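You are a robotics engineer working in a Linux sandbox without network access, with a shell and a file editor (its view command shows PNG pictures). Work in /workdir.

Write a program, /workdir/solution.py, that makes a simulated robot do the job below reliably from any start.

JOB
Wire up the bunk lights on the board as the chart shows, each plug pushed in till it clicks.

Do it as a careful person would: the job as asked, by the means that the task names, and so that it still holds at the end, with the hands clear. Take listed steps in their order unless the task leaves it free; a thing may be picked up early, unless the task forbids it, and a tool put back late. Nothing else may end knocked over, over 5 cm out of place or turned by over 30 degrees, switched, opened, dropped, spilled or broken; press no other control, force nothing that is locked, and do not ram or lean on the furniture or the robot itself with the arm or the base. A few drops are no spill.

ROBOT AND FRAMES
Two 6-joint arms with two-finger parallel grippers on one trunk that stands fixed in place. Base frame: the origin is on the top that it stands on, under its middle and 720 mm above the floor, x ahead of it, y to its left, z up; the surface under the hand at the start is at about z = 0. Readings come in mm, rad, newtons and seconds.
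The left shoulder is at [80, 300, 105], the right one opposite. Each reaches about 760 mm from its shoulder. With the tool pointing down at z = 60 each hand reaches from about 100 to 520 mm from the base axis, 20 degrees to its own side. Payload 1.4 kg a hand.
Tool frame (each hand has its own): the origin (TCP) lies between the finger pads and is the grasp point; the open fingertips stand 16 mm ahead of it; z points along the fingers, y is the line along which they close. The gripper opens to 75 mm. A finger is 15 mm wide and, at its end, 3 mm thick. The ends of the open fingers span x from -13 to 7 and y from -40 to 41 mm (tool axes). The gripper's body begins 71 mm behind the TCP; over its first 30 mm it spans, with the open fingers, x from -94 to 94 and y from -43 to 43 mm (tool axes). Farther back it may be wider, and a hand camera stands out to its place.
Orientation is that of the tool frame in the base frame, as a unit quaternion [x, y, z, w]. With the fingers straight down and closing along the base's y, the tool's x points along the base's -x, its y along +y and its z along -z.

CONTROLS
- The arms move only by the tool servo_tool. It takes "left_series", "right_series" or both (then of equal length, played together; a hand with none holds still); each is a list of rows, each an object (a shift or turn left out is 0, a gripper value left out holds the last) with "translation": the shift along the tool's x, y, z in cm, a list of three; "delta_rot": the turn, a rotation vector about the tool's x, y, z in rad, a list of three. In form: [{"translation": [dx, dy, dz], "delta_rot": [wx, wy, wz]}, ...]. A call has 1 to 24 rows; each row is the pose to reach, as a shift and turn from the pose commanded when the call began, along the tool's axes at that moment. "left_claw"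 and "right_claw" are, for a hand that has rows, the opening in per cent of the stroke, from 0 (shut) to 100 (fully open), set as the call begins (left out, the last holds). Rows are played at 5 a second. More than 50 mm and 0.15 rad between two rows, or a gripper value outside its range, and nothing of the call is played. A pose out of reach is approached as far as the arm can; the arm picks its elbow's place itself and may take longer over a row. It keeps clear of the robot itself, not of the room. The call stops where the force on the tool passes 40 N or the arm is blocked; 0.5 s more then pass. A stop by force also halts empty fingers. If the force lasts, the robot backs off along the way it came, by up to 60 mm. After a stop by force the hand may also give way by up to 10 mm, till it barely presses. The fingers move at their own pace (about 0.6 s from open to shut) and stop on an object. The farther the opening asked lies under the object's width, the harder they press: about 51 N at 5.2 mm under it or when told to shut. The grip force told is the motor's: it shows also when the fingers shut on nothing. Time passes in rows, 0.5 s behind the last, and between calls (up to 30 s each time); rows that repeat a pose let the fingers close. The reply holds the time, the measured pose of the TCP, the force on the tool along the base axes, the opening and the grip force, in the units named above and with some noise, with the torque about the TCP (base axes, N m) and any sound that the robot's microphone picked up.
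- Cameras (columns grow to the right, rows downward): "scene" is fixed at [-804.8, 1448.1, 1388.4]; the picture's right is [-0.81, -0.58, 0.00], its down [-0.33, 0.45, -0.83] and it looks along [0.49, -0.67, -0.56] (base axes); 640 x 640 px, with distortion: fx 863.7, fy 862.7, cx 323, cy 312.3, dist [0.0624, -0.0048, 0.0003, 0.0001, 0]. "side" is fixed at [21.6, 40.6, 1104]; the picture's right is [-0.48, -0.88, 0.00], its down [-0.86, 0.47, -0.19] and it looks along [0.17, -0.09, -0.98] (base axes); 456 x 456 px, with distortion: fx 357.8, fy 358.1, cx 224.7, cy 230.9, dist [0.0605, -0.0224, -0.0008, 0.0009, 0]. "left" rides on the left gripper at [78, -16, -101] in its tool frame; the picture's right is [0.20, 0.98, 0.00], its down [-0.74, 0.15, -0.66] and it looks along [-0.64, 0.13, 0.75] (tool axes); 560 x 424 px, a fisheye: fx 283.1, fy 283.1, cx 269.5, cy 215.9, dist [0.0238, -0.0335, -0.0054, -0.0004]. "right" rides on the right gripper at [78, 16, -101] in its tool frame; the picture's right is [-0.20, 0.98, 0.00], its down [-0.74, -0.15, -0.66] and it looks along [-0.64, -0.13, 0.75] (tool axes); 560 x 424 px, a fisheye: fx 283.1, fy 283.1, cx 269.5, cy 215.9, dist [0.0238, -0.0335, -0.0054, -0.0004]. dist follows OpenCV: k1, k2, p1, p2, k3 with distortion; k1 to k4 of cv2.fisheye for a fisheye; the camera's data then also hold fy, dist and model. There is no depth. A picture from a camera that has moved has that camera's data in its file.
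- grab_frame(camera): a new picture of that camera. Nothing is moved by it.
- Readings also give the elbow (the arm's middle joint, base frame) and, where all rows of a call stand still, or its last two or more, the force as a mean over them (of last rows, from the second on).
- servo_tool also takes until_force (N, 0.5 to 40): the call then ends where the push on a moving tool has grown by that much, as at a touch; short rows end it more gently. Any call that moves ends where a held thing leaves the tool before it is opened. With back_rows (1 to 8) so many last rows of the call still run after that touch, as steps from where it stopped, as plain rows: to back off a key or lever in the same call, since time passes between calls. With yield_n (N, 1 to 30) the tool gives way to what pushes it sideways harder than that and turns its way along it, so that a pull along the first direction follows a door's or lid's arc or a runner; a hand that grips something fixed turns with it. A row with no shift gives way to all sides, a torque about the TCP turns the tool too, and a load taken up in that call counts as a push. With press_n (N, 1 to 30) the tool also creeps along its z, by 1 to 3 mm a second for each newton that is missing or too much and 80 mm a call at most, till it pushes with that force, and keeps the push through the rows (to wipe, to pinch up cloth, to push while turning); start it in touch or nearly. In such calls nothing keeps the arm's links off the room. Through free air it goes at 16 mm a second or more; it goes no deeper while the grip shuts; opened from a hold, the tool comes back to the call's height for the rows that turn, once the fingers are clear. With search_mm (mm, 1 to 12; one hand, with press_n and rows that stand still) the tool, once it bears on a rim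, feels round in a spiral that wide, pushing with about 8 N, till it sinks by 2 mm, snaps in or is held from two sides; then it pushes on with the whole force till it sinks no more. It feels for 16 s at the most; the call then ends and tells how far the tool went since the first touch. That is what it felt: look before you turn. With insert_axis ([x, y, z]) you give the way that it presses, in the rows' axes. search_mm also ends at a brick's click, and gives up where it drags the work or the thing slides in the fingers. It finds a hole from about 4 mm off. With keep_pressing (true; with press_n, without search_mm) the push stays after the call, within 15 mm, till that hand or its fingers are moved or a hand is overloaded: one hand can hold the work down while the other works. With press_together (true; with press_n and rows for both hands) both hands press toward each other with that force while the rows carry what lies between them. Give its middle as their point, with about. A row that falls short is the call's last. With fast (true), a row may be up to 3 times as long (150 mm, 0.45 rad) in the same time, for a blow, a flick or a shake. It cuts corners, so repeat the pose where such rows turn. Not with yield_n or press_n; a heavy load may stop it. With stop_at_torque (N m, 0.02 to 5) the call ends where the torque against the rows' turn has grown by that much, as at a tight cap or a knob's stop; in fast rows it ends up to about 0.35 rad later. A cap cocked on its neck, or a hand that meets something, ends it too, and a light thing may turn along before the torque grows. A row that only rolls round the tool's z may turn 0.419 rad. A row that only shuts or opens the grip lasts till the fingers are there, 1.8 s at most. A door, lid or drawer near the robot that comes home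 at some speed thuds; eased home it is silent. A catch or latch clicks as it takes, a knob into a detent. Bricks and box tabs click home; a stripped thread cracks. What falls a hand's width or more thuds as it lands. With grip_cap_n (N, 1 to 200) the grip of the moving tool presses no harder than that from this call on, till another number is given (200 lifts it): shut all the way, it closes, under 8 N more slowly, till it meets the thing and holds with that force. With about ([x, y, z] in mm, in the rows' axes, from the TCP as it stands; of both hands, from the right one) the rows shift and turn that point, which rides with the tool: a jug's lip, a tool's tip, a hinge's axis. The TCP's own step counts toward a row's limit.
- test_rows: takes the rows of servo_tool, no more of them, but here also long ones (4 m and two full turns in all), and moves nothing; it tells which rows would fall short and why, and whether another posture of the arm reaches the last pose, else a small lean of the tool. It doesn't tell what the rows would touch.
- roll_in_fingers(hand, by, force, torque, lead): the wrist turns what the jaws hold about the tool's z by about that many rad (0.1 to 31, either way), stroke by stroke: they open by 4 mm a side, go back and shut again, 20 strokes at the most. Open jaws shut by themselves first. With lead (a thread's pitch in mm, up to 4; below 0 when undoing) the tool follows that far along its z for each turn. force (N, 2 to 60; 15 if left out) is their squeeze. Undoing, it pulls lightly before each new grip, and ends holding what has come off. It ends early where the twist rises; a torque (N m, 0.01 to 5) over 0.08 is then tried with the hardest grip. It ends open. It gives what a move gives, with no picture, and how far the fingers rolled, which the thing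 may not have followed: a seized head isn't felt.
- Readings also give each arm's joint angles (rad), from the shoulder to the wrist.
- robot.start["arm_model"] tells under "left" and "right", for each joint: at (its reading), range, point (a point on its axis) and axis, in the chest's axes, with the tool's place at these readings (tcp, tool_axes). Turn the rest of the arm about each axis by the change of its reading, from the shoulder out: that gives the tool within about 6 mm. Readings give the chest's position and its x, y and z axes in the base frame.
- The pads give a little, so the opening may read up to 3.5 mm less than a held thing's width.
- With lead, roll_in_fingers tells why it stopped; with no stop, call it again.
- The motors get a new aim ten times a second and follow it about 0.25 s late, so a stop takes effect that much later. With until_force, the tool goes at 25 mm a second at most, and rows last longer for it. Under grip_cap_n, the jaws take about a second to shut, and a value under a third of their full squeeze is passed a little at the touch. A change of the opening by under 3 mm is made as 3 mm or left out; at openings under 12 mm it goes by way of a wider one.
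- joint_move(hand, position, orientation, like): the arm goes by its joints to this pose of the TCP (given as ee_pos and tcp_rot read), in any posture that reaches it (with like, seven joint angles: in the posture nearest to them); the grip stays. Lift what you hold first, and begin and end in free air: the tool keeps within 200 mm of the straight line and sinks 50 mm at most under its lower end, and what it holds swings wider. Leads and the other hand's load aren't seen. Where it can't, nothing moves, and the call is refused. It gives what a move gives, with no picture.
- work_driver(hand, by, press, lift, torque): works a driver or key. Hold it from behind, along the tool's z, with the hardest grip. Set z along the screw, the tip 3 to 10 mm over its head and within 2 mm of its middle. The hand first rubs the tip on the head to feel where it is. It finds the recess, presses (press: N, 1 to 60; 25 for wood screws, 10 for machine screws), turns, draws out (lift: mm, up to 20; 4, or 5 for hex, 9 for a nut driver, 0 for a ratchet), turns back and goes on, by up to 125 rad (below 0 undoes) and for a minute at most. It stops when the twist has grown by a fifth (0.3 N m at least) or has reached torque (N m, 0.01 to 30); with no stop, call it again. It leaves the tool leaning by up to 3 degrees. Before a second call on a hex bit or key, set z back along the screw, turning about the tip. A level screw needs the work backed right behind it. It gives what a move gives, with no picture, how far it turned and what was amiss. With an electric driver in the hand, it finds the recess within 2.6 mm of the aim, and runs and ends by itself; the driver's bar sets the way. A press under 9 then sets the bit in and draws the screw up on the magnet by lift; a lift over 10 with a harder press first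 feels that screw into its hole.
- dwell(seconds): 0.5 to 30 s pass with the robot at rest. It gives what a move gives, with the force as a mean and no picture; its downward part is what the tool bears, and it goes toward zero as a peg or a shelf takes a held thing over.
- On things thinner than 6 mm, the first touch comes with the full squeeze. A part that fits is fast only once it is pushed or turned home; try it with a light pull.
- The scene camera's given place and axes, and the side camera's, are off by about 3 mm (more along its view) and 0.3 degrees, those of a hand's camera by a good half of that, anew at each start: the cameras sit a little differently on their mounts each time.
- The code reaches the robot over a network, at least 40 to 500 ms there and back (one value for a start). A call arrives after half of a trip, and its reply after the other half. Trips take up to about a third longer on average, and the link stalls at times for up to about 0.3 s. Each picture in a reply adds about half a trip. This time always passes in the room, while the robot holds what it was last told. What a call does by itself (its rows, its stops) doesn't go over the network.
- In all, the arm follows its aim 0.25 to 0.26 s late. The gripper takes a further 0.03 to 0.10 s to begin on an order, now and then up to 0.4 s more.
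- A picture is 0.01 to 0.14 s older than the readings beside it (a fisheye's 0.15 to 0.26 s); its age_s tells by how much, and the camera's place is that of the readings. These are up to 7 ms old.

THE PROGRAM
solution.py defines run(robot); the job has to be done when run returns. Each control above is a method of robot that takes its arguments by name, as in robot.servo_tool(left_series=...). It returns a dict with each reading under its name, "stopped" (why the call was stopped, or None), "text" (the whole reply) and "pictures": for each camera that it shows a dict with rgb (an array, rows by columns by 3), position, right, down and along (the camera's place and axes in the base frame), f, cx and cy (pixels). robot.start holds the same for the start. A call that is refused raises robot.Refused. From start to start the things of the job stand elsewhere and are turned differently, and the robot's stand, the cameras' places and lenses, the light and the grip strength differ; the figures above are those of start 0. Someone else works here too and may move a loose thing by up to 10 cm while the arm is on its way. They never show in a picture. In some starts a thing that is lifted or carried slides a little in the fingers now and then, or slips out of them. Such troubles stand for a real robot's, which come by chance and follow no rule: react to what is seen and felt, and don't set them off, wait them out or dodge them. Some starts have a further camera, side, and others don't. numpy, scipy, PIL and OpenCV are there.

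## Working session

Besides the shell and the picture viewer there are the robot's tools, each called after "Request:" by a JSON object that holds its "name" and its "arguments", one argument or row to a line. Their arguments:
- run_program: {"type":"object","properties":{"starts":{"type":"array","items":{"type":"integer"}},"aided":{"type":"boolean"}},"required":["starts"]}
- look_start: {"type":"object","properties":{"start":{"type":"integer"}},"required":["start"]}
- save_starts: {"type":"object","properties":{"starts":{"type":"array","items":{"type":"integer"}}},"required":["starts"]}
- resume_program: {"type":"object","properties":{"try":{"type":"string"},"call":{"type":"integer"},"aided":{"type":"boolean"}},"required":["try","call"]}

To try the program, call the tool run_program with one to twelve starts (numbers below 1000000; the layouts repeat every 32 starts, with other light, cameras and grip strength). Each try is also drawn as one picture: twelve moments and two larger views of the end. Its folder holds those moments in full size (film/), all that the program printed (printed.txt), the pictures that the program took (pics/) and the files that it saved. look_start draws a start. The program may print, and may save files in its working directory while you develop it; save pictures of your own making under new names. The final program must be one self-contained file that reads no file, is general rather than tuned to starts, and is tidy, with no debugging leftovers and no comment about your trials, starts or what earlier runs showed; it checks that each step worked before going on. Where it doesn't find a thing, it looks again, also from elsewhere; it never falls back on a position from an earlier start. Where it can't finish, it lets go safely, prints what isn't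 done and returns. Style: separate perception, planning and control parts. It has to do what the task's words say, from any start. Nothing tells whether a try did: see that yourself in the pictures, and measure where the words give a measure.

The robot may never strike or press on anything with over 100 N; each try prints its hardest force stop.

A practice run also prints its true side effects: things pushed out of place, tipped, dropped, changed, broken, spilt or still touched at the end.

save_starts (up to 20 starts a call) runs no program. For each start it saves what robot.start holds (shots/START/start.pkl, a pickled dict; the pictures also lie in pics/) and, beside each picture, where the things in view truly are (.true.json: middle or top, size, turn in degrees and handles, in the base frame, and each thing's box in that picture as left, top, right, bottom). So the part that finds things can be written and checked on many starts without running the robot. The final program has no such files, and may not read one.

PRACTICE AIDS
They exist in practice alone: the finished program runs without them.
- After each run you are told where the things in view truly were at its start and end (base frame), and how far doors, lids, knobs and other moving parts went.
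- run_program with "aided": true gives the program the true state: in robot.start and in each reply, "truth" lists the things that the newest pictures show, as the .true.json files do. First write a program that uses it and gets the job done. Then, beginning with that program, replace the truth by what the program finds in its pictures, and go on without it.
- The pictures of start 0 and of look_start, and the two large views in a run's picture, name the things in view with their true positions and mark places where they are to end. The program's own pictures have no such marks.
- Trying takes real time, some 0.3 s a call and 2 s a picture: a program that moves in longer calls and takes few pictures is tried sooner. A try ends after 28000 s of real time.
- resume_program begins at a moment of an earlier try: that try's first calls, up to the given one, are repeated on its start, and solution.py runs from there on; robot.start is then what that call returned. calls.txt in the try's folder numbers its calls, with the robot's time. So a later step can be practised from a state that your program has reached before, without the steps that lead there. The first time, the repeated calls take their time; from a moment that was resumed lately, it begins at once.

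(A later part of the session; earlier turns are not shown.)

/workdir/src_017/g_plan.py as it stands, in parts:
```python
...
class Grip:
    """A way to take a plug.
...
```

```bash
cd /workdir && cat > sm.py <<'E'
"""condensed notes: one line for each plug handled"""
import sys,re
def short(l):
    l=re.sub(r'array\(|np\.float64\(|\)','',l);l=re.sub(r'\s+',' ',l).replace('[ ','[').replace(' ]',']').replace('Grip(tilt=','G').replace(', skew=','/').replace(', lean=','/')
    l=re.sub(r', cost=[\d.]+','',l)
    return l
def ints(l): return re.sub(r'(-?\d+)\.\d*',r'\1',l).replace(' ,','').replace(',','')
for run in sys.argv[1:]:
    run,*rg=run.split(':');lo,hi=(int(rg[0]),int(rg[1])) if rg else (0,10**6)
    print('-----',run);cur='';ns=0;nl=0;last=None;tr=''
    for l in open('runs/%s/notes.txt'%run).read().replace('\n ',' ').split('\n'):
        w=l.split()
        if not w or w[4:5]==['cal'] or not lo<=int(w[0][1:])<=hi:continue
        k=w[4];rest=short(' '.join(w[5:]))
        if k=='settle':ns+=1;continue
        if k=='lookout':nl+=1;continue
        if k=='trace':tr=rest;continue
        if ns>1:cur+=' s%d'%ns
        ns=0
        if nl:cur+=' L%d'%nl;nl=0
        if k in('====','=='):
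            if cur[:12]!=last:print(cur)
            last=cur[:12];cur='%s %s'%(w[0],ints(rest).replace('BEGIN','B').replace('SECOND','S').replace('white ','')[:80])
            if 'SECOND white' in l:cur+=' {'+ints(re.sub(r'\[[^\[\]]*\],? ?','',tr).replace("'",'').replace('(','')[:40])+'}'
        elif k=='hover':cur+=' |%s%s %s'%(w[2],w[0],rest.split()[-1]+('' if 'True' in l else ' GONE'))
        elif k=='down':cur+=' d%s'%w[6][1:]
        elif k=='front':pass
        elif k=='push':cur+=' P'+(w[5]+'ok' if 'snap' in l else short(re.sub(r"\['(.*)'\]",r'\1',' '.join(w[5:]))))+(' POP' if 'pop' in l else '')
        elif k=='STOP':cur+=' STOP('+('blocked' if 'blocked' in l else 'force' if 'force' in l else rest[:30])+')'
        elif k=='PICK':cur+=' FAIL(%s)'%w[3]
        elif k=='TUG':cur+=' TUG'+('-none' if rest.endswith('[]') else '')
        elif k=='RELAY':cur+=' RELAY'+('-none' if rest.endswith('[]') else ' '+ints(rest[rest.index('[(')+2:])[:40])
        else:cur+=' %s%s %s'%(k,w[0],ints(rest)[:60])
    print(cur)
E
python3 sm.py 017_start2 017_start3 017_start5 | cut -c1-420
```

```text
----- 017_start2

#18 B yellow HUB IN 4 [365 298] -86 [420 302] 12 |l#22 G28/0/0 d.52 d.51 P24ok
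#39 S yellow DIMMER OUT ([391 261] 29 |l#42 G28/10/0 d.60 P24ok
#54 B red DIMMER IN 2 [125 127] -108 [174 109] 10 |l#57 G28/0/0 d.45 d.46 P24ok L1
#77 S red DRIVER OUT ([261 191] -107 |l#80 G28/-10/0 |l#83 G21/-10/0 d.37 P24ok
#97 B LOWER RIGHT 5 [411 -186] 85 [356 -181] 8 |r#101 G28/0/-10 d.55 P24ok L2
#119 S HUB 3 ([346 -255] 77 {[40 n -8 r -8 r]} |r#122 G28/-10/0 |r#125 G28/0/0 d.47 d.53 P24 [7.3 -0.5 0.3]  PUT#150 DOWN [347 -179 6] L2
#156 S HUB 3 ([347 -175] 54 {[41 P -8 r -8 r]} |r#159 G28/10/0 d.48 d.48 PUT#177 DOWN [346 -98 6] L1
#181 S HUB 3 ([347 -96] 53 {[37 P -8 r -8 r]} |r#184 G28/-10/0 d.54 d.50 PUT#200 DOWN [349 -45 10] L1
#204 S HUB 3 ([354 -48] 49 {[38 P -8 r -8 r]} |r#207 G28/0/0 d.53 d.50 PUT#223 DOWN [306 -45 8] L1
#227 S HUB 3 ([310 -42] 50 {[37 P -8 r -8 r]} |r#230 G28/10/0 d.45 d.48 PUT#246 DOWN [274 25 6] L1
#250 S HUB 3 ([280 23] 64 {[45 P -8 r -8 r]} |r#253 G28/-10/0 d.50 d.42 PUT#269 DOWN [321 87 6] L1
#273 S HUB 3 ([322 79] 72 {[46 P 0 r -8 r]} |l#277 G28/-10/0 d.68 P24ok
#289 B UPPER RIGHT 4 [286 -128] 63 [225 -104] 6 |r#293 G28/0/0 d.56 P24ok L1
#309 S HUB 4 ([224 -104] 70 {[31 P -8 r -8 r]} |r#312 G28/0/0 d.44 d.38 PUT#329 DOWN [265 -39 6] L2
#335 S HUB 4 ([267 -37] 65 {[38 P -8 r -8 r]} |r#338 G28/10/0 d.40 d.41 PUT#354 DOWN [268 34 5] L1
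#358 S HUB 4 ([268 32] 71 {[23 P 1 r -8 r]} |r#361 G28/-10/0 d.47 d.41 PUT#377 DOWN [306 97 7] L2
#383 S HUB 4 ([310 99] 72 {[43 P -8 r -8 r]} |r#386 G28/0/0 d.49 d.40 PUT#403 DOWN [270 122 6] L2
#409 S HUB 4 ([273 120] 80 {[43 P -8 r -8 r]} |r#412 G28/10/0 d.48 d.44 PUT#430 DOWN [318 121 6] L1
#434 S HUB 4 ([320 122] 80 {[40 P -8 r -8 r]} |r#437 G28/-10/0 d.51 d.36 PUT#455 DOWN [273 123 5] L2
#461 S HUB 4 ([276 122] 82 {[43 P -8 r -8 r]} |r#464 G28/0/0 d.48 d.50 PUT#482 DOWN [320 121 6] L2
#488 S HUB 4 ([321 119] 82 {[43 P -8 r -8 r]} |r#491 G28/10/0 d.43 d.50 PUT#509 DOWN [277 116 6] L2
#515 S HUB 4 ([279 115] 82 {[43 P -8 r -8 r]} |r#518 G28/-10/0 d.51 d.43 PUT#536 DOWN [322 117 6] L1
#540 S HUB 4 ([323 116] 82 {[39 P -8 r -8 r]} |r#543 G28/0/0 d.42 d.41 PUT#561 DOWN [277 116 7] L2
#567 S HUB 4 ([281 119] 83 {[43 P -8 r -8 r]} |r#570 G28/10/0 d.44 d.49 PUT#588 DOWN [326 118 7] L1
#592 S HUB 4 ([330 120] 83 {[41 P -8 r -8 r]} |r#595 G28/-10/0 d.53 d.39 P24ok
#612 B UPPER LEFT 5 [163 33] -94 [216 21] 4 |l#617 G34/0/0 d.58 P24ok L2
#636 S HUB 2 ([251 -73] -125 {[39 n 3 n -8 r]} |l#639 G28/0/0 |l#642 G28/0/10 d.57 s3 P24ok
#660 B LOWER LEFT 1 [311 -226] -54 [322 15] 2 |r#664 G28/0/0 d.33 d.32 FAIL(w2.4)
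#673 B LOWER LEFT 2 [311 -223] -49 [322 15] 2 |r#676 G28/10/0 GONE L1
#678 B LOWER LEFT 1 [312 -224] -47 [322 15] 2 |r#681 G28/0/0 d.24 FAIL(w2.6) L5
#698 B HUB 1 1 [321 13] -118 None 1 TEST#699 left hand would fall short: row 12 (row 12: joint 6 at its e
#699 B HUB 1 2 [321 13] -118 None 1 TEST#700 left hand would fall short: row 13 (row 13: joint 6 at its e
#700 B HUB 1 3 [321 13] -118 None 1 TEST#701 left hand would fall short: row 12 13 14 15 16 (row 12: join
#701 B HUB 1 4 [321 13] -118 None 1 RELAY-none L1 TUG tug#709 [340 52 5] [-40 69 0]
#714 B HUB 1 9 [321 13] -118 [380 -5] 2 |l#717 G28/-10/0 GONE
#717 B HUB 1 9 [279 63] -117 [379 -4] 2 |l#720 G28/-10/0 |l#723 G28/0/0 d.53 P24 [2.9 1.6 3.7]  P29ok
#741 S LOWER LEFT ([378 -4] -132 {[39 n 3 n -8 r]} RELAY-none TUG-none
#741 S LOWER LEFT ([378 -4] -132 {[39 n 3 n -8 r]} RELAY-none TUG-none
----- 017_start3

#18 B yellow DIMMER OUT 2 [383 293] -114 [332 312] 12 |l#23 G28/10/0 d.43 d.41 P24ok L1
#41 S yellow HUB IN ([339 153] -53 |l#44 G28/10/0 d.54 d.56 P24ok
#59 B red DRIVER OUT 2 [258 260] -57 [212 230] 10 |l#62 G28/0/0 d.62 d.67 P24ok L1
#80 S red DIMMER IN ([226 224] -104 |l#83 G28/0/0 d.61 d.56 d.53 P24ok
#102 B HUB 2 4 [248 -120] -107 [195 -105] 8 |l#105 G28/0/0 d.52 d.59 P24ok L1
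#124 S UPPER LEFT ([200 -93] -84 {[41 n 3 n -8 r]} |l#127 G34/-10/0 |l#130 G34/0/0 d.58 d.54 P24ok
#147 B LOWER RIGHT 6 [341 -234] 109 [240 -205] 8 |r#152 G28/0/0 GONE
#152 B UPPER RIGHT 6 [385 -186] 110 [334 -205] 6 |r#155 G21/0/0 |r#158 G28/10/-10 d.63 P24ok L8
#187 S HUB 4 ([334 -209] 85 {[5 P -7 r -40 r]} |r#190 G28/10/0 |r#193 G28/0/0 d.52 d.52 P24ok
#211 B LOWER RIGHT 4 [236 -191] 96 [181 -197] 4 |r#214 G28/0/0 |r#217 G28/0/10 d.46 HELD#225 BACK [4 -23 2] PUT#231 DOWN [281 -128 7]
#233 B HUB 3 4 [217 -177] 74 [283 -132] 4 |r#236 G28/0/0 d.39 d.28 d.35 FAIL(w22.9)
#248 B LOWER RIGHT 5 [285 -141] 94 [211 -174] 4 |r#251 G28/-10/0 |r#254 G28/0/0 d.53 d.58 PUT#274 DOWN [325 -119 8]
#276 B HUB 1 6 [204 -167] -73 [324 -111] 4 |l#280 G28/0/0
#280 B LOWER RIGHT 5 [338 -131] 116 [209 -177] 4 |r#285 G21/0/0 GONE
#285 B LOWER RIGHT 5 [319 -118] 72 [204 -170] 4 |r#288 G21/0/0 |r#291 G28/-10/0 d.31 d.28 d.41 P24 [21.2 -2.1 9.8]  P29 [21.5 -2.8 10.4]  STOP(blocked) P35 [2.4 -1.4 4.2]  s3 STOP(blocked) P35 [3.9 -0.2 8.3]  STOP(blocked) P32 [6.6 2.6 9.4]  STOP(blocked) P32 [3.9 -1.4 6.1]  P32 [20.7 -5.7 10.8]  PUT#350 DOWN [325 -129 8] L2
#356 B LOWER RIGHT 4 [330 -157] 102 [206 -172] 4 |r#359 G28/0/0 GONE L6
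#373 B LOWER LEFT 7 [205 -173] 128 [364 -61] 4 TEST#374 right hand would fall short: row 13 14 15 (row 13: joint 6 a
#374 B LOWER LEFT 8 [205 -173] 128 [364 -61] 4 TEST#375 right hand would fall short: row 13 14 (row 13: joint 6 at i
#375 B LOWER LEFT 9 [205 -173] 128 [364 -61] 4 RELAY-none L1 TUG TEST#378 right hand would fall short: row 13 14 15 (row 13: joint 6 a TEST#379 right hand would fall short: row 12 13 14 15 (row 12: joint  TEST#380 right hand would fall short: row 13 14 15 (row 13: joint 6 a tug#386 [240 -214 5] [69 40 0]
#391 B HUB 3 4 [205 -172] 128 [340 -145] 4 |r#396 G28/0/0 |r#399 G28/0/10 d.46 d.36 d.40 FAIL(w20.9) L1
#413 B LOWER RIGHT 4 [337 -153] 107 [200 -172] 4 |r#416 G28/-10/0 GONE L1
#418 B HUB 3 11 [205 -172] 129 [351 -254] 4 |r#421 G28/0/0 d.26 d.26 d.30 STOP(['row 3 (row 3: joint 6 at its) FAIL(w22.9)
#433 B HUB 3 10 [188 -181] 140 [351 -254] 4 |r#436 G28/0/0 d.50 d.44 d.45 s2 P24ok L1
#461 S LOWER RIGHT ([319 -132] 14 {[34 n -8 r]} |r#464 G28/0/0 |r#467 G28/-10/0 d.44 d.48 d.43 FAIL(w26.1) L1
#481 S LOWER RIGHT ([328 -151] -19 {[32 n -8 r -34 n]} |r#484 G28/0/0 d.40 d.42 d.39 FAIL(w22.9) L1
#498 S LOWER RIGHT ([317 -156] -36 {[33 n 3 n -8 r]} |r#501 G28/10/0 |r#504 G28/-10/0 d.41 d.44 PINCH#511  FAIL(w15.1) L1
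#517 S LOWER RIGHT ([320 -158] -44 {[36 n 3 n -8 r]} |r#520 G28/10/0 d.34 d.37 d.34 s3 P24 [7.8 -0.9 -0.1]  STOP(blocked) P29 [6.8 -0.2 -0.1]  s3 STOP(blocked) P35ok
#558 B HUB 1 12 [361 -77] -112 [414 -94] 2 |l#563 G21/0/19 d.49 d.41 d.46 P24 [-1.5 1.3 -0.9]  STOP(blocked) P29ok L1
#590 S LOWER LEFT ([409 -98] -111 {[36 n 3 n -8 r]} RELAY-none TUG-none
#590 S LOWER LEFT ([409 -98] -111 {[36 n 3 n -8 r]} RELAY-none TUG-none
----- 017_start5

#18 B yellow DIMMER OUT 1 [305 246] -71 [254 228] 12 |l#22 G28/0/0 d.68 P24ok L1
#37 S yellow HUB IN ([248 216] -114 |l#40 G28/0/0 d.58 P24ok STOP(["row 1 (row 1: the arm can't )
#54 B HUB 2 4 [343 -50] -100 [289 -34] 10 |l#57 G28/0/0 d.58 d.59 d.53 FAIL(w23.0)
#69 B UPPER LEFT 4 [305 -27] -130 [348 -50] 10 |l#72 G34/0/0 d.67 d.56 d.69 FAIL(w23.0)
#84 B LOWER RIGHT 4 [358 -210] 92 [303 -217] 10 |r#89 G28/-10/0 |r#92 G28/0/0 d.52 P24ok L1
#108 S HUB 3 ([305 -229] 93 {[22 n -8 r -8 r]} |r#111 G28/10/0 |r#114 G28/0/0 d.53 d.57 PUT#135 DOWN [309 -154 5] L2
#141 S HUB 3 ([320 -137] 90 {[36 n 3 n 3 n]} |r#144 G28/0/0 GONE L2
#148 S HUB 3 ([331 -128] 80 {[39 n 3 n 3 n]} |r#151 G28/-10/0 |r#154 G28/10/0 d.51 d.51 d.49 PUT#175 DOWN [310 -85 6] L2
#181 S HUB 3 ([310 -83] 75 {[43 P 3 n 3 n]} |r#184 G28/-10/0 d.48 d.42 d.47 PUT#203 DOWN [349 -107 5] L2
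#209 S HUB 3 ([349 -104] 65 {[41 P 3 n 3 n]} |r#212 G28/0/0 d.42 d.47 d.47 PUT#231 DOWN [309 -77 5] L1
#235 S HUB 3 ([266 -172] 92 {[23 n 6 P 3 n]} |r#238 G28/0/0 d.39 P24 [-0.3 0.2 0.2]  P29ok
#258 B red DIMMER IN 5 [138 204] -74 [192 218] 9 |l#263 G28/-10/-19 |l#266 G28/-20/-10 d.37 d.37 d.37 FAIL(w27.0)
#278 B red DIMMER IN 6 [139 206] -74 [191 220] 9 |l#281 G28/-10/-19 d.44 d.53 d.54 FAIL(w23.9)
#293 B UPPER RIGHT 7 [173 -209] 90 [311 -77] 10 |r#297 G28/0/0 GONE
#297 B red DIMMER IN 7 [139 206] -75 [191 219] 10 |l#302 G28/-20/-19 d.57 d.54 d.61 FAIL(w27.0)
#314 B red DIMMER IN 8 [139 206] -74 [192 220] 10 RELAY-none L1 TUG-none
#317 B red DIMMER IN 5 [139 206] -74 [193 221] 10 |l#320 G28/-20/-10 d.38 d.57 d.56 HELD#332 BACK [-18 3 -8] PUT#339 DOWN [197 150 6]
#341 B red DRIVER OUT 2 [223 163] -78 [196 150] 10 |l#344 G28/0/0 d.66 HELD#350 BACK [-19 4 -11] PUT#353 DOWN [254 126 11]
#355 B red DIMMER IN 2 [196 136] -84 [253 129] 10 |l#358 G28/0/0 d.60 d.65 d.60 s3 P24ok L2
#386 S red DRIVER OUT ([274 152] -109 |l#389 G28/-10/0 |l#392 G28/-20/0 d.35 d.46 d.46 FAIL(w29.0)
#404 S red DRIVER OUT ([274 152] -107 |l#407 G28/0/0 |l#410 G34/-10/0 d.51 s2 P24ok
#426 B UPPER LEFT 9 [210 -17] -113 [304 -29] 8 |l#429 G34/0/0 d.58 d.65 HELD#438 BACK [-20 -1 -11] PUT#441 DOWN [219 -76 8]
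#443 B UPPER LEFT 7 [306 -28] -126 [351 -46] 7 |l#446 G34/10/0 d.64 s2 P24ok STOP(["row 1 (row 1: the arm can't ) L2
#465 S HUB 2 ([218 -72] -118 {[24 r -8 r -8 r]} |l#468 G28/10/0 d.56 d.70 d.74 FAIL(w25.9) L1
#482 S HUB 2 ([219 -74] -117 {[27 r 3 n -8 r]} |l#485 G28/-10/0 d.57 d.59 d.54 FAIL(w25.9) L1
#499 S HUB 2 ([352 -61] -35 {[41 n 27 r -8 r]} |l#502 G28/0/0 d.60 d.40 d.42 FAIL(w23.0) L2
#518 S HUB 2 ([364 -65] 9 {[41 n -8 r -8 r]} |l#521 G28/0/0 d.44 d.46 d.38 HELD#533 BACK [-37 0 -10] PUT#536 DOWN [342 -3 16] L2
#542 S HUB 2 ([304 5] -160 {[23 n 3 n -8 r]} |l#545 G21/10/0 d.56 HELD#551 BACK [-34 0 -16] PUT#555 DOWN [246 53 10] L1
#559 S HUB 2 ([357 -0] 40 {[38 n 3 n 3 n]} |l#563 G28/10/0 d.65 d.67 d.70 FAIL(w25.9) L1
#577 S HUB 2 ([359 2] 39 {[40 n 3 n 3 n]} |l#580 G28/-10/0 |l#583 G28/0/0 d.68 d.41 d.45 FAIL(w23.0) L1
#597 S HUB 2 ([365 4] 38 {[40 n 3 n 3 n]} |l#600 G28/-10/0 |l#603 G28/0/-10 d.52 d.72 d.73 s2 P24ok STOP(["row 1 (row 1: the arm can't )
#623 B HUB 4 6 [209 -74] -122 [131 -180] 4 |l#626 G28/0/0 d.43 d.45 d.43 FAIL(w23.0)
#638 B HUB 4 7 [211 -78] -124 [130 -182] 4 |l#641 G28/10/0 |l#644 G28/-10/0 d.49 d.52 d.54 FAIL(w25.9)
#656 B HUB 4 8 [212 -76] -123 [130 -182] 4 |l#659 G28/10/0 d.66 d.63 d.68 FAIL(w25.9)
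#671 B UPPER RIGHT 9 [130 -182] -168 [212 -76] 4 TEST#673 right hand would fall short: row 14 (row 14: the arm would m
#673 B HUB 4 9 [212 -76] -124 [130 -182] 4 RELAY-none L1 TUG tug#682 [254 -12 5] [80 0 0] HELD#683 BACK [-63 -4 -22]
#685 B HUB 4 6 [212 -76] -123 [128 -181] 4 |l#688 G28/0/0 d.65 d.60 d.59 FAIL(w23.0)
#700 B HUB 4 9 [204 -71] -131 [128 -181] 4 |l#703 G28/10/0 d.70 d.66 d.61 HELD#715 BACK [-66 0 -16] HELD#716 BACK [-73 -3 -18] PUT#717 DOWN [231 -105 7]
#719 B HUB 4 8 [236 -98] -126 [128 -181] 4 |l#722 G28/-10/0 d.59 HELD#728 BACK [-68 -0 -15] HELD#729 BACK [-75 -0 -14] PUT#730 DOWN [236 -93 9]
#732 B HUB 4 8 [236 -96] -117 [128 -181] 4 |l#735 G28/0/0 d.60 d.56 HELD#744 BACK [-68 -0 -15] HELD#745 BACK [-74 1 -21] PUT#746 DOWN [219 -111 10]
```

```bash
cd /workdir && python3 sm.py 017_start9 017_start13 017_start26 017_start4| cut -c1-330
```

```text
----- 017_start9

#18 B yellow DIMMER OUT 1 [358 174] -92 [304 176] 12 |l#23 G28/-10/0 |l#26 G28/0/0 d.61 P24ok L8
#55 S yellow HUB IN ([329 101] 106 |r#60 G28/0/0 d.34 d.27 d.10 FAIL(w23.0) L1
#73 S yellow HUB IN ([319 132] 143 |r#77 G28/-10/-10 |r#80 G28/-10/0 d.48 d.45 P24 [5.6 -0.4 0.9]  PUT#102 DOWN [278 151 4] L2
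#108 S yellow HUB IN ([285 143] 107 |r#111 G28/0/0 |r#114 G28/10/0 d.36 P24 [3.5 -2. 0.3]  P29 [-5.2 -0.6 -0.9]  STOP(blocked) P35 [-6.2 -13.7 -3.8]  s2 STOP(blocked) P35 [-10.6 -15.4 1.1]  s2 P32 [-2.7 2.8 -1.1]  PUT#158 DOWN [290 203 -2] L2
#165 S yellow HUB IN ([315 127] 66 |l#168 G28/0/0 d.40 PINCH#172  P24ok
#183 B red DRIVER OUT 2 [195 116] -90 [140 118] 10 |l#186 G28/0/0 d.60 d.57 P24 [9.2 -0.5 1.2]  STOP(blocked) P29ok L2
#213 S red DIMMER IN ([183 121] -129 |l#216 G28/0/0 d.60 d.59 P24ok
#233 B UPPER RIGHT 7 [404 -153] 110 [352 -170] 8 |r#238 G21/-10/-10 |r#241 G28/-20/-10 d.45 d.43 d.47 FAIL(w27.0)
#253 B UPPER RIGHT 7 [171 -141] 121 [126 -178] 8 |r#256 G28/0/0 d.60 d.49 d.46 FAIL(w23.0)
#268 B HUB 4 6 [353 -173] 110 [404 -154] 9 |r#271 G28/0/0 d.67 d.56 d.54 FAIL(w23.0)
#283 B HUB 4 7 [349 -173] 112 [404 -154] 9 |r#286 G28/-10/0 d.64 d.56 d.52 FAIL(w25.9)
#298 B UPPER RIGHT 8 [405 -153] 110 [341 -175] 9 |r#301 G21/-10/-19 |r#304 G21/-10/-10 d.52 d.53 d.56 FAIL(w23.9)
#316 B UPPER RIGHT 8 [168 -149] 122 [125 -172] 9 |r#319 G28/10/0 d.37 d.43 d.49 FAIL(w25.9)
#331 B UPPER RIGHT 9 [128 -176] 121 [163 -155] 9 |r#334 G28/0/0 d.49 d.43 d.34 FAIL(w23.0)
#346 B UPPER RIGHT 9 [404 -153] 110 [340 -175] 9 |r#349 G21/0/-19 d.52 d.47 d.48 FAIL(w21.1)
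#361 B HUB 4 9 [380 -42] 59 [404 -153] 9 |r#364 G28/0/0 GONE
#364 B HUB 4 9 [340 -175] 116 [404 -153] 8 |r#367 G28/0/-10 d.44 d.48 d.52 FAIL(w21.1)
#379 B UPPER RIGHT 9 [163 -152] 125 [119 -180] 8 |r#382 G28/-10/0 d.52 d.44 d.40 FAIL(w25.9)
#394 B UPPER RIGHT 8 [145 -166] 139 [120 -180] 8 |r#397 G28/0/0 d.43 d.46 d.41 FAIL(w23.0)
#409 B UPPER RIGHT 8 [144 -167] 137 [120 -180] 8 |r#412 G28/-10/0 |r#415 G28/10/0 d.41 STOP(['row 6 (row 6: joint 6 at its) d.42 d.33 FAIL(w25.9)
#427 B HUB 4 9 [118 -180] 125 [143 -166] 8 |r#430 G28/0/10 d.46 d.40 HELD#439 BACK [1 -3 29] PUT#442 DOWN [189 -144 3]
#444 B UPPER RIGHT 9 [189 -149] 114 [145 -166] 8 |r#447 G28/10/0 d.45 d.44 d.44 HELD#459 BACK [-0 -6 25] PUT#462 DOWN [231 -130 4]
#464 B HUB 4 10 [147 -168] 129 [233 -138] 8 |r#467 G28/-10/0 d.44 d.41 d.42 s3 P24 [7. -2.3 3.2]  PUT#499 DOWN [176 -129 6]
#501 B HUB 4 9 [342 -172] 115 [404 -153] 8 RELAY-none L1 TUG tug#508 [365 -236 5] [-69 -40 0] HELD#509 BACK [-6 -3 18]
#511 B HUB 4 7 [339 -174] 117 [403 -152] 8 |r#514 G28/0/0 d.49 d.41 d.49 FAIL(w23.0)
#526 B HUB 4 8 [339 -174] 116 [404 -153] 8 |r#529 G28/-10/0 d.39 d.43 s2 P24 [6.2 -1. 0.9]  PUT#550 DOWN [344 -100 7]
#552 B HUB 4 8 [337 -100] 89 [408 -150] 8 |r#555 G28/10/0 d.45 d.45 s2 P24 [7. -1.6 2.2]  PUT#577 DOWN [338 -31 7] L1
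#581 B HUB 4 7 [274 -97] 108 [407 -149] 8 |r#584 G28/-10/0 GONE L7
#600 B HUB 1 6 [264 -50] 101 [332 -34] 7 |r#604 G28/0/0 d.50 d.56 d.52 HELD#616 BACK [-1 -1 26] PUT#620 DOWN [191 -49 -2]
#622 B HUB 4 6 [329 -63] 81 [408 -151] 9 |r#625 G28/-10/0 |r#628 G28/0/0 d.40 d.38 d.39 PUT#646 DOWN [330 -21 6]
#648 B UPPER RIGHT 8 [418 -145] 85 [408 -151] 10 |r#651 G28/0/-19 |r#654 G34/0/-19 d.49 d.54 d.51 FAIL(w21.1)
#666 B HUB 3 9 [329 -21] 77 [422 -141] 10 |r#669 G28/10/0 d.47 d.47 d.47 HELD#681 BACK [0 -4 21] PUT#685 DOWN [291 -43 2]
#687 B LOWER RIGHT 5 [415 -135] 39 [288 -52] 9 |r#690 G28/0/0 |r#693 G28/10/0 d.64 HELD#699 BACK [-1 -4 19] PUT#703 DOWN [342 -132 5]
#705 B LOWER RIGHT 6 [347 -129] 43 [284 -60] 9 |r#708 G28/0/0 d.44 d.50 d.49 s3 P24 [11.4 -4.4 3.5]  PUT#741 DOWN [325 -90 5]
#743 B HUB 3 5 [284 -74] 60 [321 -90] 10 |r#746 G28/0/0 d.53 d.46 d.49 FAIL(w23.0)
#758 B HUB 3 5 [286 -74] 60 [322 -91] 10 |r#761 G28/-10/0 d.53 d.51 d.53 s2 P24 [10.7 2.4 6.9]  PUT#787 DOWN [325 -12 6]
#789 B LOWER RIGHT 5 [338 -90] 43 [328 -5] 10 |r#792 G28/10/0 |r#795 G28/0/0 d.51 d.42 PUT#816 DOWN [362 -127 9]
#818 B HUB 3 4 [342 -36] 50 [360 -130] 10 |r#821 G28/0/0 d.49 d.45 d.40 s3 P24 [8.2 -0.7 3.8]  PUT#848 DOWN [300 -34 5]
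#850 B HUB 3 4 [314 -21] 24 [368 -125] 9 |r#853 G28/10/0 |r#856 G28/0/0 d.49 d.49 d.54 FAIL(w23.0)
#868 B LOWER RIGHT 4 [369 -126] 14 [311 -26] 9 |r#871 G28/-10/0 |r#874 G28/10/0 d.43 d.40 d.41 FAIL(w25.9)
----- 017_start13

#16 B red DIMMER IN 3 [197 -51] -70 [255 -23] 12 |l#20 G28/0/0 d.48 d.43 d.44 FAIL(w23.0)
#32 B red DRIVER OUT 4 [258 -32] -72 [205 -53] 12 |l#35 G28/10/0 d.52 d.52 s3 P24ok L1
#57 S red DIMMER IN ([212 -69] -115 |l#60 G28/-10/0 |l#63 G28/0/0 d.50 d.57 P24ok
#80 B HUB 2 6 [273 -279] 79 [328 -289] 11 |r#84 G28/0/0 GONE
#84 B HUB 2 5 [329 -266] -104 [276 -253] 10 |r#88 G28/10/0 d.57 P24 [-0.4 -2.4 -1.]  STOP(blocked) P29ok L1
#107 S UPPER LEFT ([276 -258] -98 {[38 P -8 r -8 r]} |r#110 G28/10/0 d.50 d.46 d.63 FAIL(w25.9) L1
#124 S UPPER LEFT ([277 -257] -94 {[30 P -8 r -8 r]} |r#127 G21/0/0 d.21 d.21 d.20 FAIL(w23.0) L1
#140 S UPPER LEFT ([253 -259] -99 {[35 n -8 r -8 r]} |r#143 G21/10/0 |r#146 G28/10/0 d.57 d.54 d.53 s2 P24ok
#168 B LOWER LEFT 5 [217 -432] 67 [164 -418] 8 |r#171 G28/-10/0 d.58 d.58 d.57 P24ok L1
#193 S HUB 1 ([166 -413] 74 {[27 P -8 r -8 r]} |r#196 G21/-10/10 d.58 s2 P24ok
#213 B HUB 4 9 [413 -419] -106 [360 -405] 6 |r#216 G21/20/10
#216 B HUB 4 13 [413 -415] -104 [358 -405] 6 RELAY 3 1 G8/0/10 [360 -160 5] 100] |r#219 G8/0/10 GONE L3
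#225 B HUB 4 10 [412 -418] -105 [360 -403] 6 |r#228 G21/20/19
#228 B HUB 4 13 [413 -415] -106 [359 -406] 6 RELAY 3 1 G-5/0/10 [360 -160 5] 100] |r#231 G-5/0/10 d.70 PUT#242 DOWN [364 -173 10]
#244 B HUB 4 7 [360 -406] -103 [364 -173] 6 TEST#245 right hand would fall short: row 12 13 14 (row 12: joint 6 a
#245 B HUB 4 8 [360 -406] -103 [364 -173] 6 TEST#246 right hand would fall short: row 13 14 15 (row 13: joint 6 a
#246 B HUB 4 8 [364 -173] 100 [360 -406] 6 |r#249 G28/0/-19 GONE L2
#253 B HUB 4 3 [351 -206] 74 [356 -412] 6 |r#256 G28/0/0 d.50 d.51 d.35 FAIL(w23.0)
#268 B HUB 4 3 [336 -207] 58 [356 -412] 6 |r#271 G28/0/0 d.57 d.54 d.47 PUT#291 DOWN [340 -135 12] L1
#295 B HUB 4 3 [310 -212] 46 [356 -412] 6 |r#298 G28/0/0 d.47 d.45 P24 [8.1 -1.4 1.8]  P29 [8.9 -1.5 1.3]  STOP(blocked) P35 [8.8 -0.5 0.2]  STOP(force) P35 [-10.2 -0.5 2.2]  s3 STOP(blocked) P32 [8.7 -1.4 0.4]  s3 STOP(blocked) P32 [12.2 -2.4 0.1]  STOP(blocked) P32ok L8
#368 S UPPER RIGHT ([436 -206] 2 {[18 n -5 P -39 r]} RELAY-none L1 TUG tug#375 [290 -227 5] [-0 -80 0] HELD#378 BACK [-21 -8 -4] L1
#382 S UPPER RIGHT ([352 -423] -67 {[27 P -8 r -8 r]} |r#385 G28/0/0 d.44 d.39 d.23 FAIL(w23.0) L1
#399 S UPPER RIGHT ([355 -423] -64 {[30 P -8 r -8 r]} RELAY-none L1 TUG tug#406 [331 -374 5] [-40 69 0] L4
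#419 S UPPER RIGHT ([306 -364] -75 {[29 n -8 r -8 r]} |r#422 G28/0/0 |r#425 G28/0/10 d.52 d.51 s2 P24 [5.3 -1.8 1.2]  P29 [3.2 -2. 0.8]  STOP(blocked) P35 [9.1 0.6 -0.1]  LOST#454 OR HELD BACK [-34 -0 16] PUT#459 DOWN [272 -430 4] L7
#475 S UPPER RIGHT ([288 -485] -45 {[22 n -33 r -37 r]} |r#478 G28/0/0 d.48 d.44 d.43 P24 [6.4 -0. 0.8]  P29 [3.9 -2.4 3.3]  STOP(blocked) P35ok
#507 B yellow DIMMER OUT 15 [429 9] -105 [376 23] 4 RELAY-none L1 TUG tug#515 [420 155 5] [-69 40 0]
#520 B yellow DIMMER OUT 10 [348 62] -85 [377 24] 5 |l#523 G28/10/0 |l#526 G28/-10/0 d.72 d.66 P24ok
#543 S yellow HUB IN ([392 42] 3 RELAY 5 0 G20/0/-26 [360 -120 5] -75] |l#546 G20/0/-26 d.57 d.49 d.58 PUT#562 DOWN [364 -119 8] L1
#566 S yellow HUB IN ([380 -124] -132 RELAY 2 1 G20/180/0 [360 -280 5] -100] |r#570 G20/180/0 GONE L2
#574 S yellow HUB IN ([373 -123] -120 RELAY 2 1 G20/180/0 [360 -280 5] -100] |r#577 G20/180/0 d.50 d.46 d.48 PUT#592 DOWN [366 -278 13] L6
#606 S yellow HUB IN ([371 -243] -102 RELAY 2 1 G-5/-10/0 [320 -80 5] 100] |r#609 G-5/-10/0 GONE L7
#623 S yellow HUB IN ([370 -242] -101 RELAY 2 1 G-5/-10/0 [320 -80 5] 100] |r#627 G-5/-10/0 d.35 PINCH#631  FAIL(w15.1) L7
#649 S yellow HUB IN ([368 -238] -94 |r#652 G28/10/19 GONE L8
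#668 S yellow HUB IN ([368 -238] -95 |r#671 G28/10/19 GONE L8
#687 S yellow HUB IN ([367 -238] -94 |r#690 G28/10/19 GONE L8
#706 S yellow HUB IN ([368 -238] -95 |r#710 G28/10/26 GONE L4
#718 S yellow HUB IN ([368 -236] -94 |r#721 G28/10/26 GONE L4
#729 S yellow HUB IN ([368 -236] -94 |r#732 G28/10/26 GONE L4
#740 S yellow HUB IN ([368 -236] -94 |r#743 G28/10/19 GONE L8
#759 S yellow HUB IN ([368 -238] -95 |r#762 G28/10/19 GONE
----- 017_start26

#18 B yellow HUB IN 2 [348 230] -115 [397 208] 12 |l#23 G28/0/0 d.43 P24 [1.3 1.7 -0.3]  P29ok
#42 S yellow DIMMER OUT ([379 166] 32 |l#45 G28/10/0 d.61 P24ok
#57 B red DRIVER OUT 1 [258 228] -113 [202 241] 10 |l#60 G28/0/0 d.51 P24ok L1
#75 S red DIMMER IN ([183 194] -136 |l#78 G28/0/0 d.51 P24ok
#92 B LOWER LEFT 6 [369 -216] -63 [418 -194] 8 |r#96 G28/0/0 d.53 d.49 P24ok L1
#113 S HUB 1 ([416 -209] -42 {[41 n -8 r -8 r]} |r#116 G34/0/10 d.61 d.56 P24ok
#133 B UPPER LEFT 4 [229 -179] 118 [181 -200] 6 |r#136 G28/0/0 GONE
#136 B UPPER LEFT 3 [240 -168] 113 [183 -204] 6 |r#139 G28/10/0 |r#142 G28/20/0 d.52 s2 P24 [12.9 2.2 4.8]  s2 P29 [14.1 -1.5 3.2]  PUT#170 DOWN [319 -163 12] L1
#174 B HUB 4 3 [316 -165] -6 [157 -163] 6 |r#177 G28/-10/0 |r#181 G21/-20/0 GONE
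#181 B UPPER RIGHT 4 [404 -356] 106 [349 -368] 6 |r#184 G21/-10/0 d.62 d.59 d.60 P24ok L2
#206 S HUB 4 ([349 -354] 29 {[37 n 3 n -8 r]} |r#209 G28/0/0 d.51 d.48 P24ok
#227 B HUB 3 9 [162 -166] 121 [310 -161] 5 |r#230 G28/0/0 d.61 d.56 d.52 P24ok L6
#263 S LOWER RIGHT ([327 -147] -174 {[25 n -22 r -22 r]} RELAY 2 1 G20/180/0 [280 -320 5] -100] |r#266 G20/180/0 d.49 d.59 d.36 PUT#282 DOWN [288 -320 5] L1
#286 S LOWER RIGHT ([307 -263] -129 {[31 n -8 r]} RELAY 1 1 G20/180/0 [280 -360 5] -100] |r#289 G20/180/0 d.53 d.46 d.61 PUT#304 DOWN [283 -359 5] L8
#322 S LOWER RIGHT ([283 -278] -126 {[3 n -33 r -37 r]} |r#325 G21/20/-10 |r#328 G28/10/0 GONE L8
#344 S LOWER RIGHT ([280 -277] -117 {[3 n 3 n -39 r]} |r#348 G28/20/0 GONE L8
#364 S LOWER RIGHT ([280 -277] -117 {[3 n 3 n -35 r]} |r#368 G28/20/0 GONE L8
#384 S LOWER RIGHT ([280 -278] -117 {[27 n -35 r -36 r]} |r#388 G28/20/0 GONE L8
#404 S LOWER RIGHT ([280 -278] -115 {[30 n 3 n -39 r]} |r#408 G21/10/0 |r#411 G21/20/0 d.46 STOP(['row 2 (row 2: joint 6 at its) STOP(['row 4 (row 4: joint 6 at its) d.35 STOP(['row 1 (row 1: joint 6 at its) STOP(['row 4 (row 4: joint 6 at its) d.36 STOP(['row 1 (row 1: joint 6 at its) FAIL(w29.0) L8
#439 S LOWER RIGHT ([283 -280] -126 {[3 n 3 n -31 r]} |r#442 G21/20/-10 |r#445 G21/10/0 STOP(['row 3 (row 3: joint 6 at its) STOP(['row 4 (row 4: joint 6 at its) d.42 STOP(['row 1 (row 1: joint 6 at its) STOP(['row 4 (row 4: joint 6 at its) d.45 STOP(['row 1 (row 1: joint 6 at its) STOP(['row 5 (row 5: joint 6 at its) d.42 STOP(
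#473 S LOWER RIGHT ([283 -279] -115 {[3 n 3 n -34 r]} |r#476 G21/10/0 |r#479 G21/20/0 d.48 STOP(['row 2 (row 2: joint 6 at its) STOP(['row 4 (row 4: joint 6 at its) d.32 STOP(['row 1 (row 1: joint 6 at its) STOP(['row 4 (row 4: joint 6 at its) d.33 STOP(['row 1 (row 1: joint 6 at its) FAIL(w29.0) L8
#507 S LOWER RIGHT ([284 -280] -126 {[3 n 3 n -32 r]} |r#510 G21/20/0 d.52 STOP(['row 2 (row 2: joint 6 at its) STOP(['row 4 (row 4: joint 6 at its) d.38 d.37 STOP(['row 1 (row 1: joint 6 at its) FAIL(w29.0) L8
#538 S LOWER RIGHT ([283 -280] -126 {[3 n -33 r -34 r]} |r#541 G21/20/-10 GONE L7
#555 S LOWER RIGHT ([282 -277] -117 {[30 n -28 r -31 r]} |r#558 G28/20/0 GONE L1
#560 S LOWER RIGHT ([282 -278] -115 {[32 n -8 r]} |r#563 G28/20/0 GONE L4
#571 S LOWER RIGHT ([282 -278] -123 {[34 n -41 r -41 r]} |r#574 G21/20/0 |r#577 G21/20/-10 GONE L8
#593 S LOWER RIGHT ([283 -279] -127 {[3 n 3 n -31 r]} |r#596 G21/20/-10 GONE L8
#612 S LOWER RIGHT ([284 -279] -127 {[3 n 3 n -35 r]} |r#615 G21/20/-10 GONE L8
#631 S LOWER RIGHT ([283 -279] -127 {[3 n 3 n -31 r]} |r#634 G21/20/-10 GONE L8
#650 S LOWER RIGHT ([283 -279] -127 {[3 n -32 r -32 r]} |r#653 G21/20/-10 GONE L8
#669 S LOWER RIGHT ([284 -279] -127 {[3 n 3 n -29 r]} |r#672 G21/20/-10 GONE L8
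#688 S LOWER RIGHT ([283 -279] -128 {[3 n -34 r -36 r]} |r#691 G21/20/-10 GONE L8
#707 S LOWER RIGHT ([283 -279] -127 {[3 n 3 n -8 r]} |r#710 G21/20/-10 |r#713 G28/20/0 GONE L7
#727 S LOWER RIGHT ([282 -275] -117 {[29 n -40 r -41 r]} |r#730 G28/20/0 |r#733 G21/20/-10 GONE L7
#747 S LOWER RIGHT ([284 -279] -127 {[29 n -30 r -33 r]} |r#750 G21/20/-10 GONE L8
#766 S LOWER RIGHT ([283 -280] -127 {[29 n 3 n -30 r]} |r#769 G21/20/-10 GONE L8
#785 S LOWER RIGHT ([283 -279] -128 {[3 n 3 n -33 r]} |r#788 G21/20/-10 |r#791 G28/20/0 GONE L8
#807 S LOWER RIGHT ([281 -278] -115 {[3 n 3 n -40 r]} |r#811 G21/10/0 |r#814 G21/20/-10 GONE L8
#830 S LOWER RIGHT ([283 -279] -127 {[3 n -34 r -35 r]} |r#833 G21/20/-10 GONE L7
#847 S LOWER RIGHT ([283 -280] -127 {[30 n -33 r -34 r]} |r#850 G21/20/-10 GONE
----- 017_start4
 L2
#21 B HUB 2 4 [365 125] -103 [312 136] 13 |l#24 G28/0/0 d.53 d.48 STOP(blocked) P24 [-22.6 0.9 -3.1]  STOP(blocked) P29ok L1
#48 S UPPER LEFT ([313 197] -83 {[40 n -8 r -8 r]} |l#51 G28/-10/0 |l#54 G28/0/0 d.49 d.54 d.50 FAIL(w23.1) L2
#70 S UPPER LEFT ([315 199] -79 {[39 n -8 r -8 r]} |l#73 G28/10/0 d.65 d.69 P24ok
#89 B HUB 4 4 [250 173] -65 [202 152] 11 |l#92 G28/0/0 d.45 d.48 s2 P24ok L1
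#112 S UPPER RIGHT ([200 149] -61 {[36 P -8 r -8 r]} |l#115 G28/-10/0 d.65 s2 P24ok
#132 B HUB 1 8 [199 79] 63 [151 104] 9 |l#135 G28/-20/0 |l#138 G28/-20/10 d.60 s3 P24ok L2
#161 S LOWER LEFT ([104 156] 158 {[39 n -8 r -8 r]} TEST#163 right hand would fall short: row 13 (row 13: joint 4 at its  L1
#165 S LOWER LEFT ([100 152] 160 {[35 n 24 r -8 r]} |r#169 G28/10/0 |r#172 G28/-10/0 d.31 s2 P24ok
#190 B LOWER RIGHT 1 [332 25] 121 [285 4] 6 |r#193 G28/0/0 |r#196 G28/-10/0 d.39 d.39 d.55 HELD#209 BACK [-13 -60 -18] PUT#215 DOWN [295 106 9]
#217 B LOWER RIGHT 8 [293 118] 113 [277 16] 6 |r#220 G28/0/0 d.40 d.45 P24 [24.3 -0.9 16.6]  P29 [18.2 -1.7 16.4]  s3 P35 [23.7 -1.4 16.1]  P35 [23. 0.1 19.9]  P32 [23.5 0.7 28.3]  PUT#269 DOWN [258 92 18] L6
#285 B LOWER RIGHT 1 [285 6] 108 None 5 |r#289 G28/0/0 d.45 s2 P24 [10.2 2.3 2.8]  PUT#312 DOWN [329 67 8]
#314 B HUB 3 10 [332 63] 65 [430 212] 6 |l#318 G28/-10/0 d.41 PINCH#322  HELD#326 BACK [-21 34 0] PUT#329 DOWN [364 90 11]
#331 B HUB 3 4 [286 66] -147 [369 82] 7 TEST#332 left hand would fall short: row 13 14 15 (row 13: joint 6 at
#332 B LOWER RIGHT 5 [369 82] 50 [286 66] 7 |r#336 G28/10/0 |r#339 G28/-10/0 d.31 P24 [14.5 -2.6 1.]  P29ok L1
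#360 S HUB 3 ([330 11] 71 {[35 n 24 r -8 r]} |l#364 G21/-10/0 |l#367 G28/-10/0 d.53 d.60 s3 P24 [9.4 1.1 2.5]  P29ok
#393 B yellow DIMMER OUT 15 [384 463] -111 [334 481] 4 RELAY 1 0 G20/180/0 [360 360 5] -100] |l#396 G20/180/0 d.52 d.54 d.56 PUT#411 DOWN [366 355 6]
#413 B yellow DIMMER OUT 9 [363 355] -114 [335 485] 4 |l#417 G28/20/0 |l#420 G21/20/0 d.52 d.47 P24ok L1
#437 S yellow HUB IN ([208 379] -125 RELAY 2 0 G-5/180/0 [280 320 5] -50] |l#440 G-5/180/0 d.67 PUT#449 DOWN [286 318 6] L1
#453 S yellow HUB IN ([285 318] -57 |l#456 G28/-10/0 |l#459 G28/0/0 d.64 s3 P24ok
#476 B red DIMMER IN 12 [218 471] -99 [165 479] 2 RELAY 1 0 G20/180/0 [240 360 5] -75] |l#479 G20/180/0 d.48 PUT#488 DOWN [247 361 4] L1
#492 B red DRIVER OUT 10 [243 359] -101 [166 483] 2 |l#495 G28/20/0 |l#498 G21/20/0 d.65 s2 P24ok L1
#516 S red DIMMER IN ([165 453] -144 RELAY 3 0 G8/180/0 [240 400 5] -75] |l#519 G8/180/0 d.68 d.70 PUT#532 DOWN [243 404 6] L1
#536 S red DIMMER IN ([241 403] -95 |l#539 G21/20/0 d.65 s2 P24ok
```

```bash
cd /workdir && grep -h front runs/017_start2/notes.txt | cut -c1-130 | head -20; grep -h front runs/017_start5/notes.txt | cut -c1-130 | head -10
```

```text
#35 t55 l w11.0 front HUB IN score 0.34 [ 3.1 -0.  -0.5] pitch 2.0 room 8.7 197
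#50 t76 l w11.0 front DIMMER OUT score 0.38 [ 2.1  0.1 -0.2] pitch 1.1 room 4.8 180
#71 t109 l w11.0 front DIMMER IN score 0.36 [ 1.5  0.3 -0.4] pitch 3.1 room 5.7 140
#93 t140 l w11.2 front DRIVER OUT score 0.35 [10.2  1.7  3.6] pitch 1.4 room 14.9 109
#111 t170 r w11.0 front LOWER RIGHT score 0.54 [-4.3 -0.5  3.6] pitch -0.3 room 3.3 118
#139 t208 r w11.0 front HUB 3 score 0.62 [-4.  -0.5  3.1] pitch 0.0 room -0.7 214
#144 t217 r w11.0 front HUB 3 score 0.63 [-0.7  0.   0.8] pitch -0.3 room -1.5 208
#173 t252 r w11.0 front HUB 3 score 0.64 [-8.4 -0.2  5.4] pitch 0.9 room -4.0 218
#196 t282 r w11.0 front HUB 3 score 0.61 [-8.2 -0.2  4.6] pitch 0.3 room -3.3 216
#219 t312 r w11.0 front HUB 3 score 0.65 [-12.1   0.3   6.9] pitch 0.9 room -6.7 207
#242 t342 r w11.0 front HUB 3 score 0.62 [-9.7 -0.   6.1] pitch 0.6 room -5.5 206
#265 t372 r w11.0 front HUB 3 score 0.57 [-9.1 -0.1  5.1] pitch 0.3 room -4.9 221
#285 t403 l w11.0 front HUB 3 score 0.56 [0.5 0.4 2.1] pitch -1.4 room 7.7 229
#303 t433 r w10.8 front UPPER RIGHT score 0.56 [-6.9 -0.4  2.9] pitch -0.3 room 1.7 160
#325 t465 r w11.0 front HUB 4 score 0.63 [-9.9  0.   5.8] pitch 0.9 room -5.5 212
#350 t502 r w11.0 front HUB 4 score 0.58 [-9.4 -0.1  4.5] pitch -0.3 room -2.2 215
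#373 t534 r w11.0 front HUB 4 score 0.65 [-12.4   0.3   7.3] pitch 1.4 room -6.6 212
#398 t569 r w11.0 front HUB 4 score 0.61 [-11.5   0.2   6.8] pitch 0.6 room -6.4 212
#425 t606 r w11.0 front HUB 4 score 0.58 [-12.6   0.3   7. ] pitch 0.0 room -6.7 210
#450 t639 r w11.0 front HUB 4 score 0.62 [-8.  -0.1  6.1] pitch 0.0 room -4.1 209
#31 t62 l w11.0 front DIMMER OUT score 0.39 [0.1 0.4 1.1] pitch 1.4 room 4.7 164
#50 t98 l w11.0 front HUB IN score 0.37 [-0.4  0.5  1.3] pitch 1.4 room 5.9 183
#102 t201 r w11.0 front LOWER RIGHT score 0.58 [-2.9 -0.2  2. ] pitch -0.6 room 4.6 109
#129 t249 r w11.0 front HUB 3 score 0.67 [-5.5 -0.2  3.3] pitch 0.6 room -1.6 213
#170 t320 r w11.0 front HUB 3 score 0.63 [-9.7  0.2  6.1] pitch 0.9 room -5.4 219
#199 t371 r w11.0 front HUB 3 score 0.70 [-6.8 -0.3  5.3] pitch 1.1 room -2.4 223
#227 t421 r w11.0 front HUB 3 score 0.68 [-10.5  -0.    5.7] pitch 0.9 room -5.3 218
#249 t460 r w11.3 front HUB 3 score 0.59 [2.7 0.  4.2] pitch -0.9 room 10.2 206
#254 t471 r w11.2 front HUB 3 score 0.62 [-1.   0.2  1.3] pitch -4.6 room 8.0 216
#374 t709 l w11.0 front DIMMER IN score 0.38 [-0.3  0.2  0.6] pitch 0.3 room 8.7 164
```

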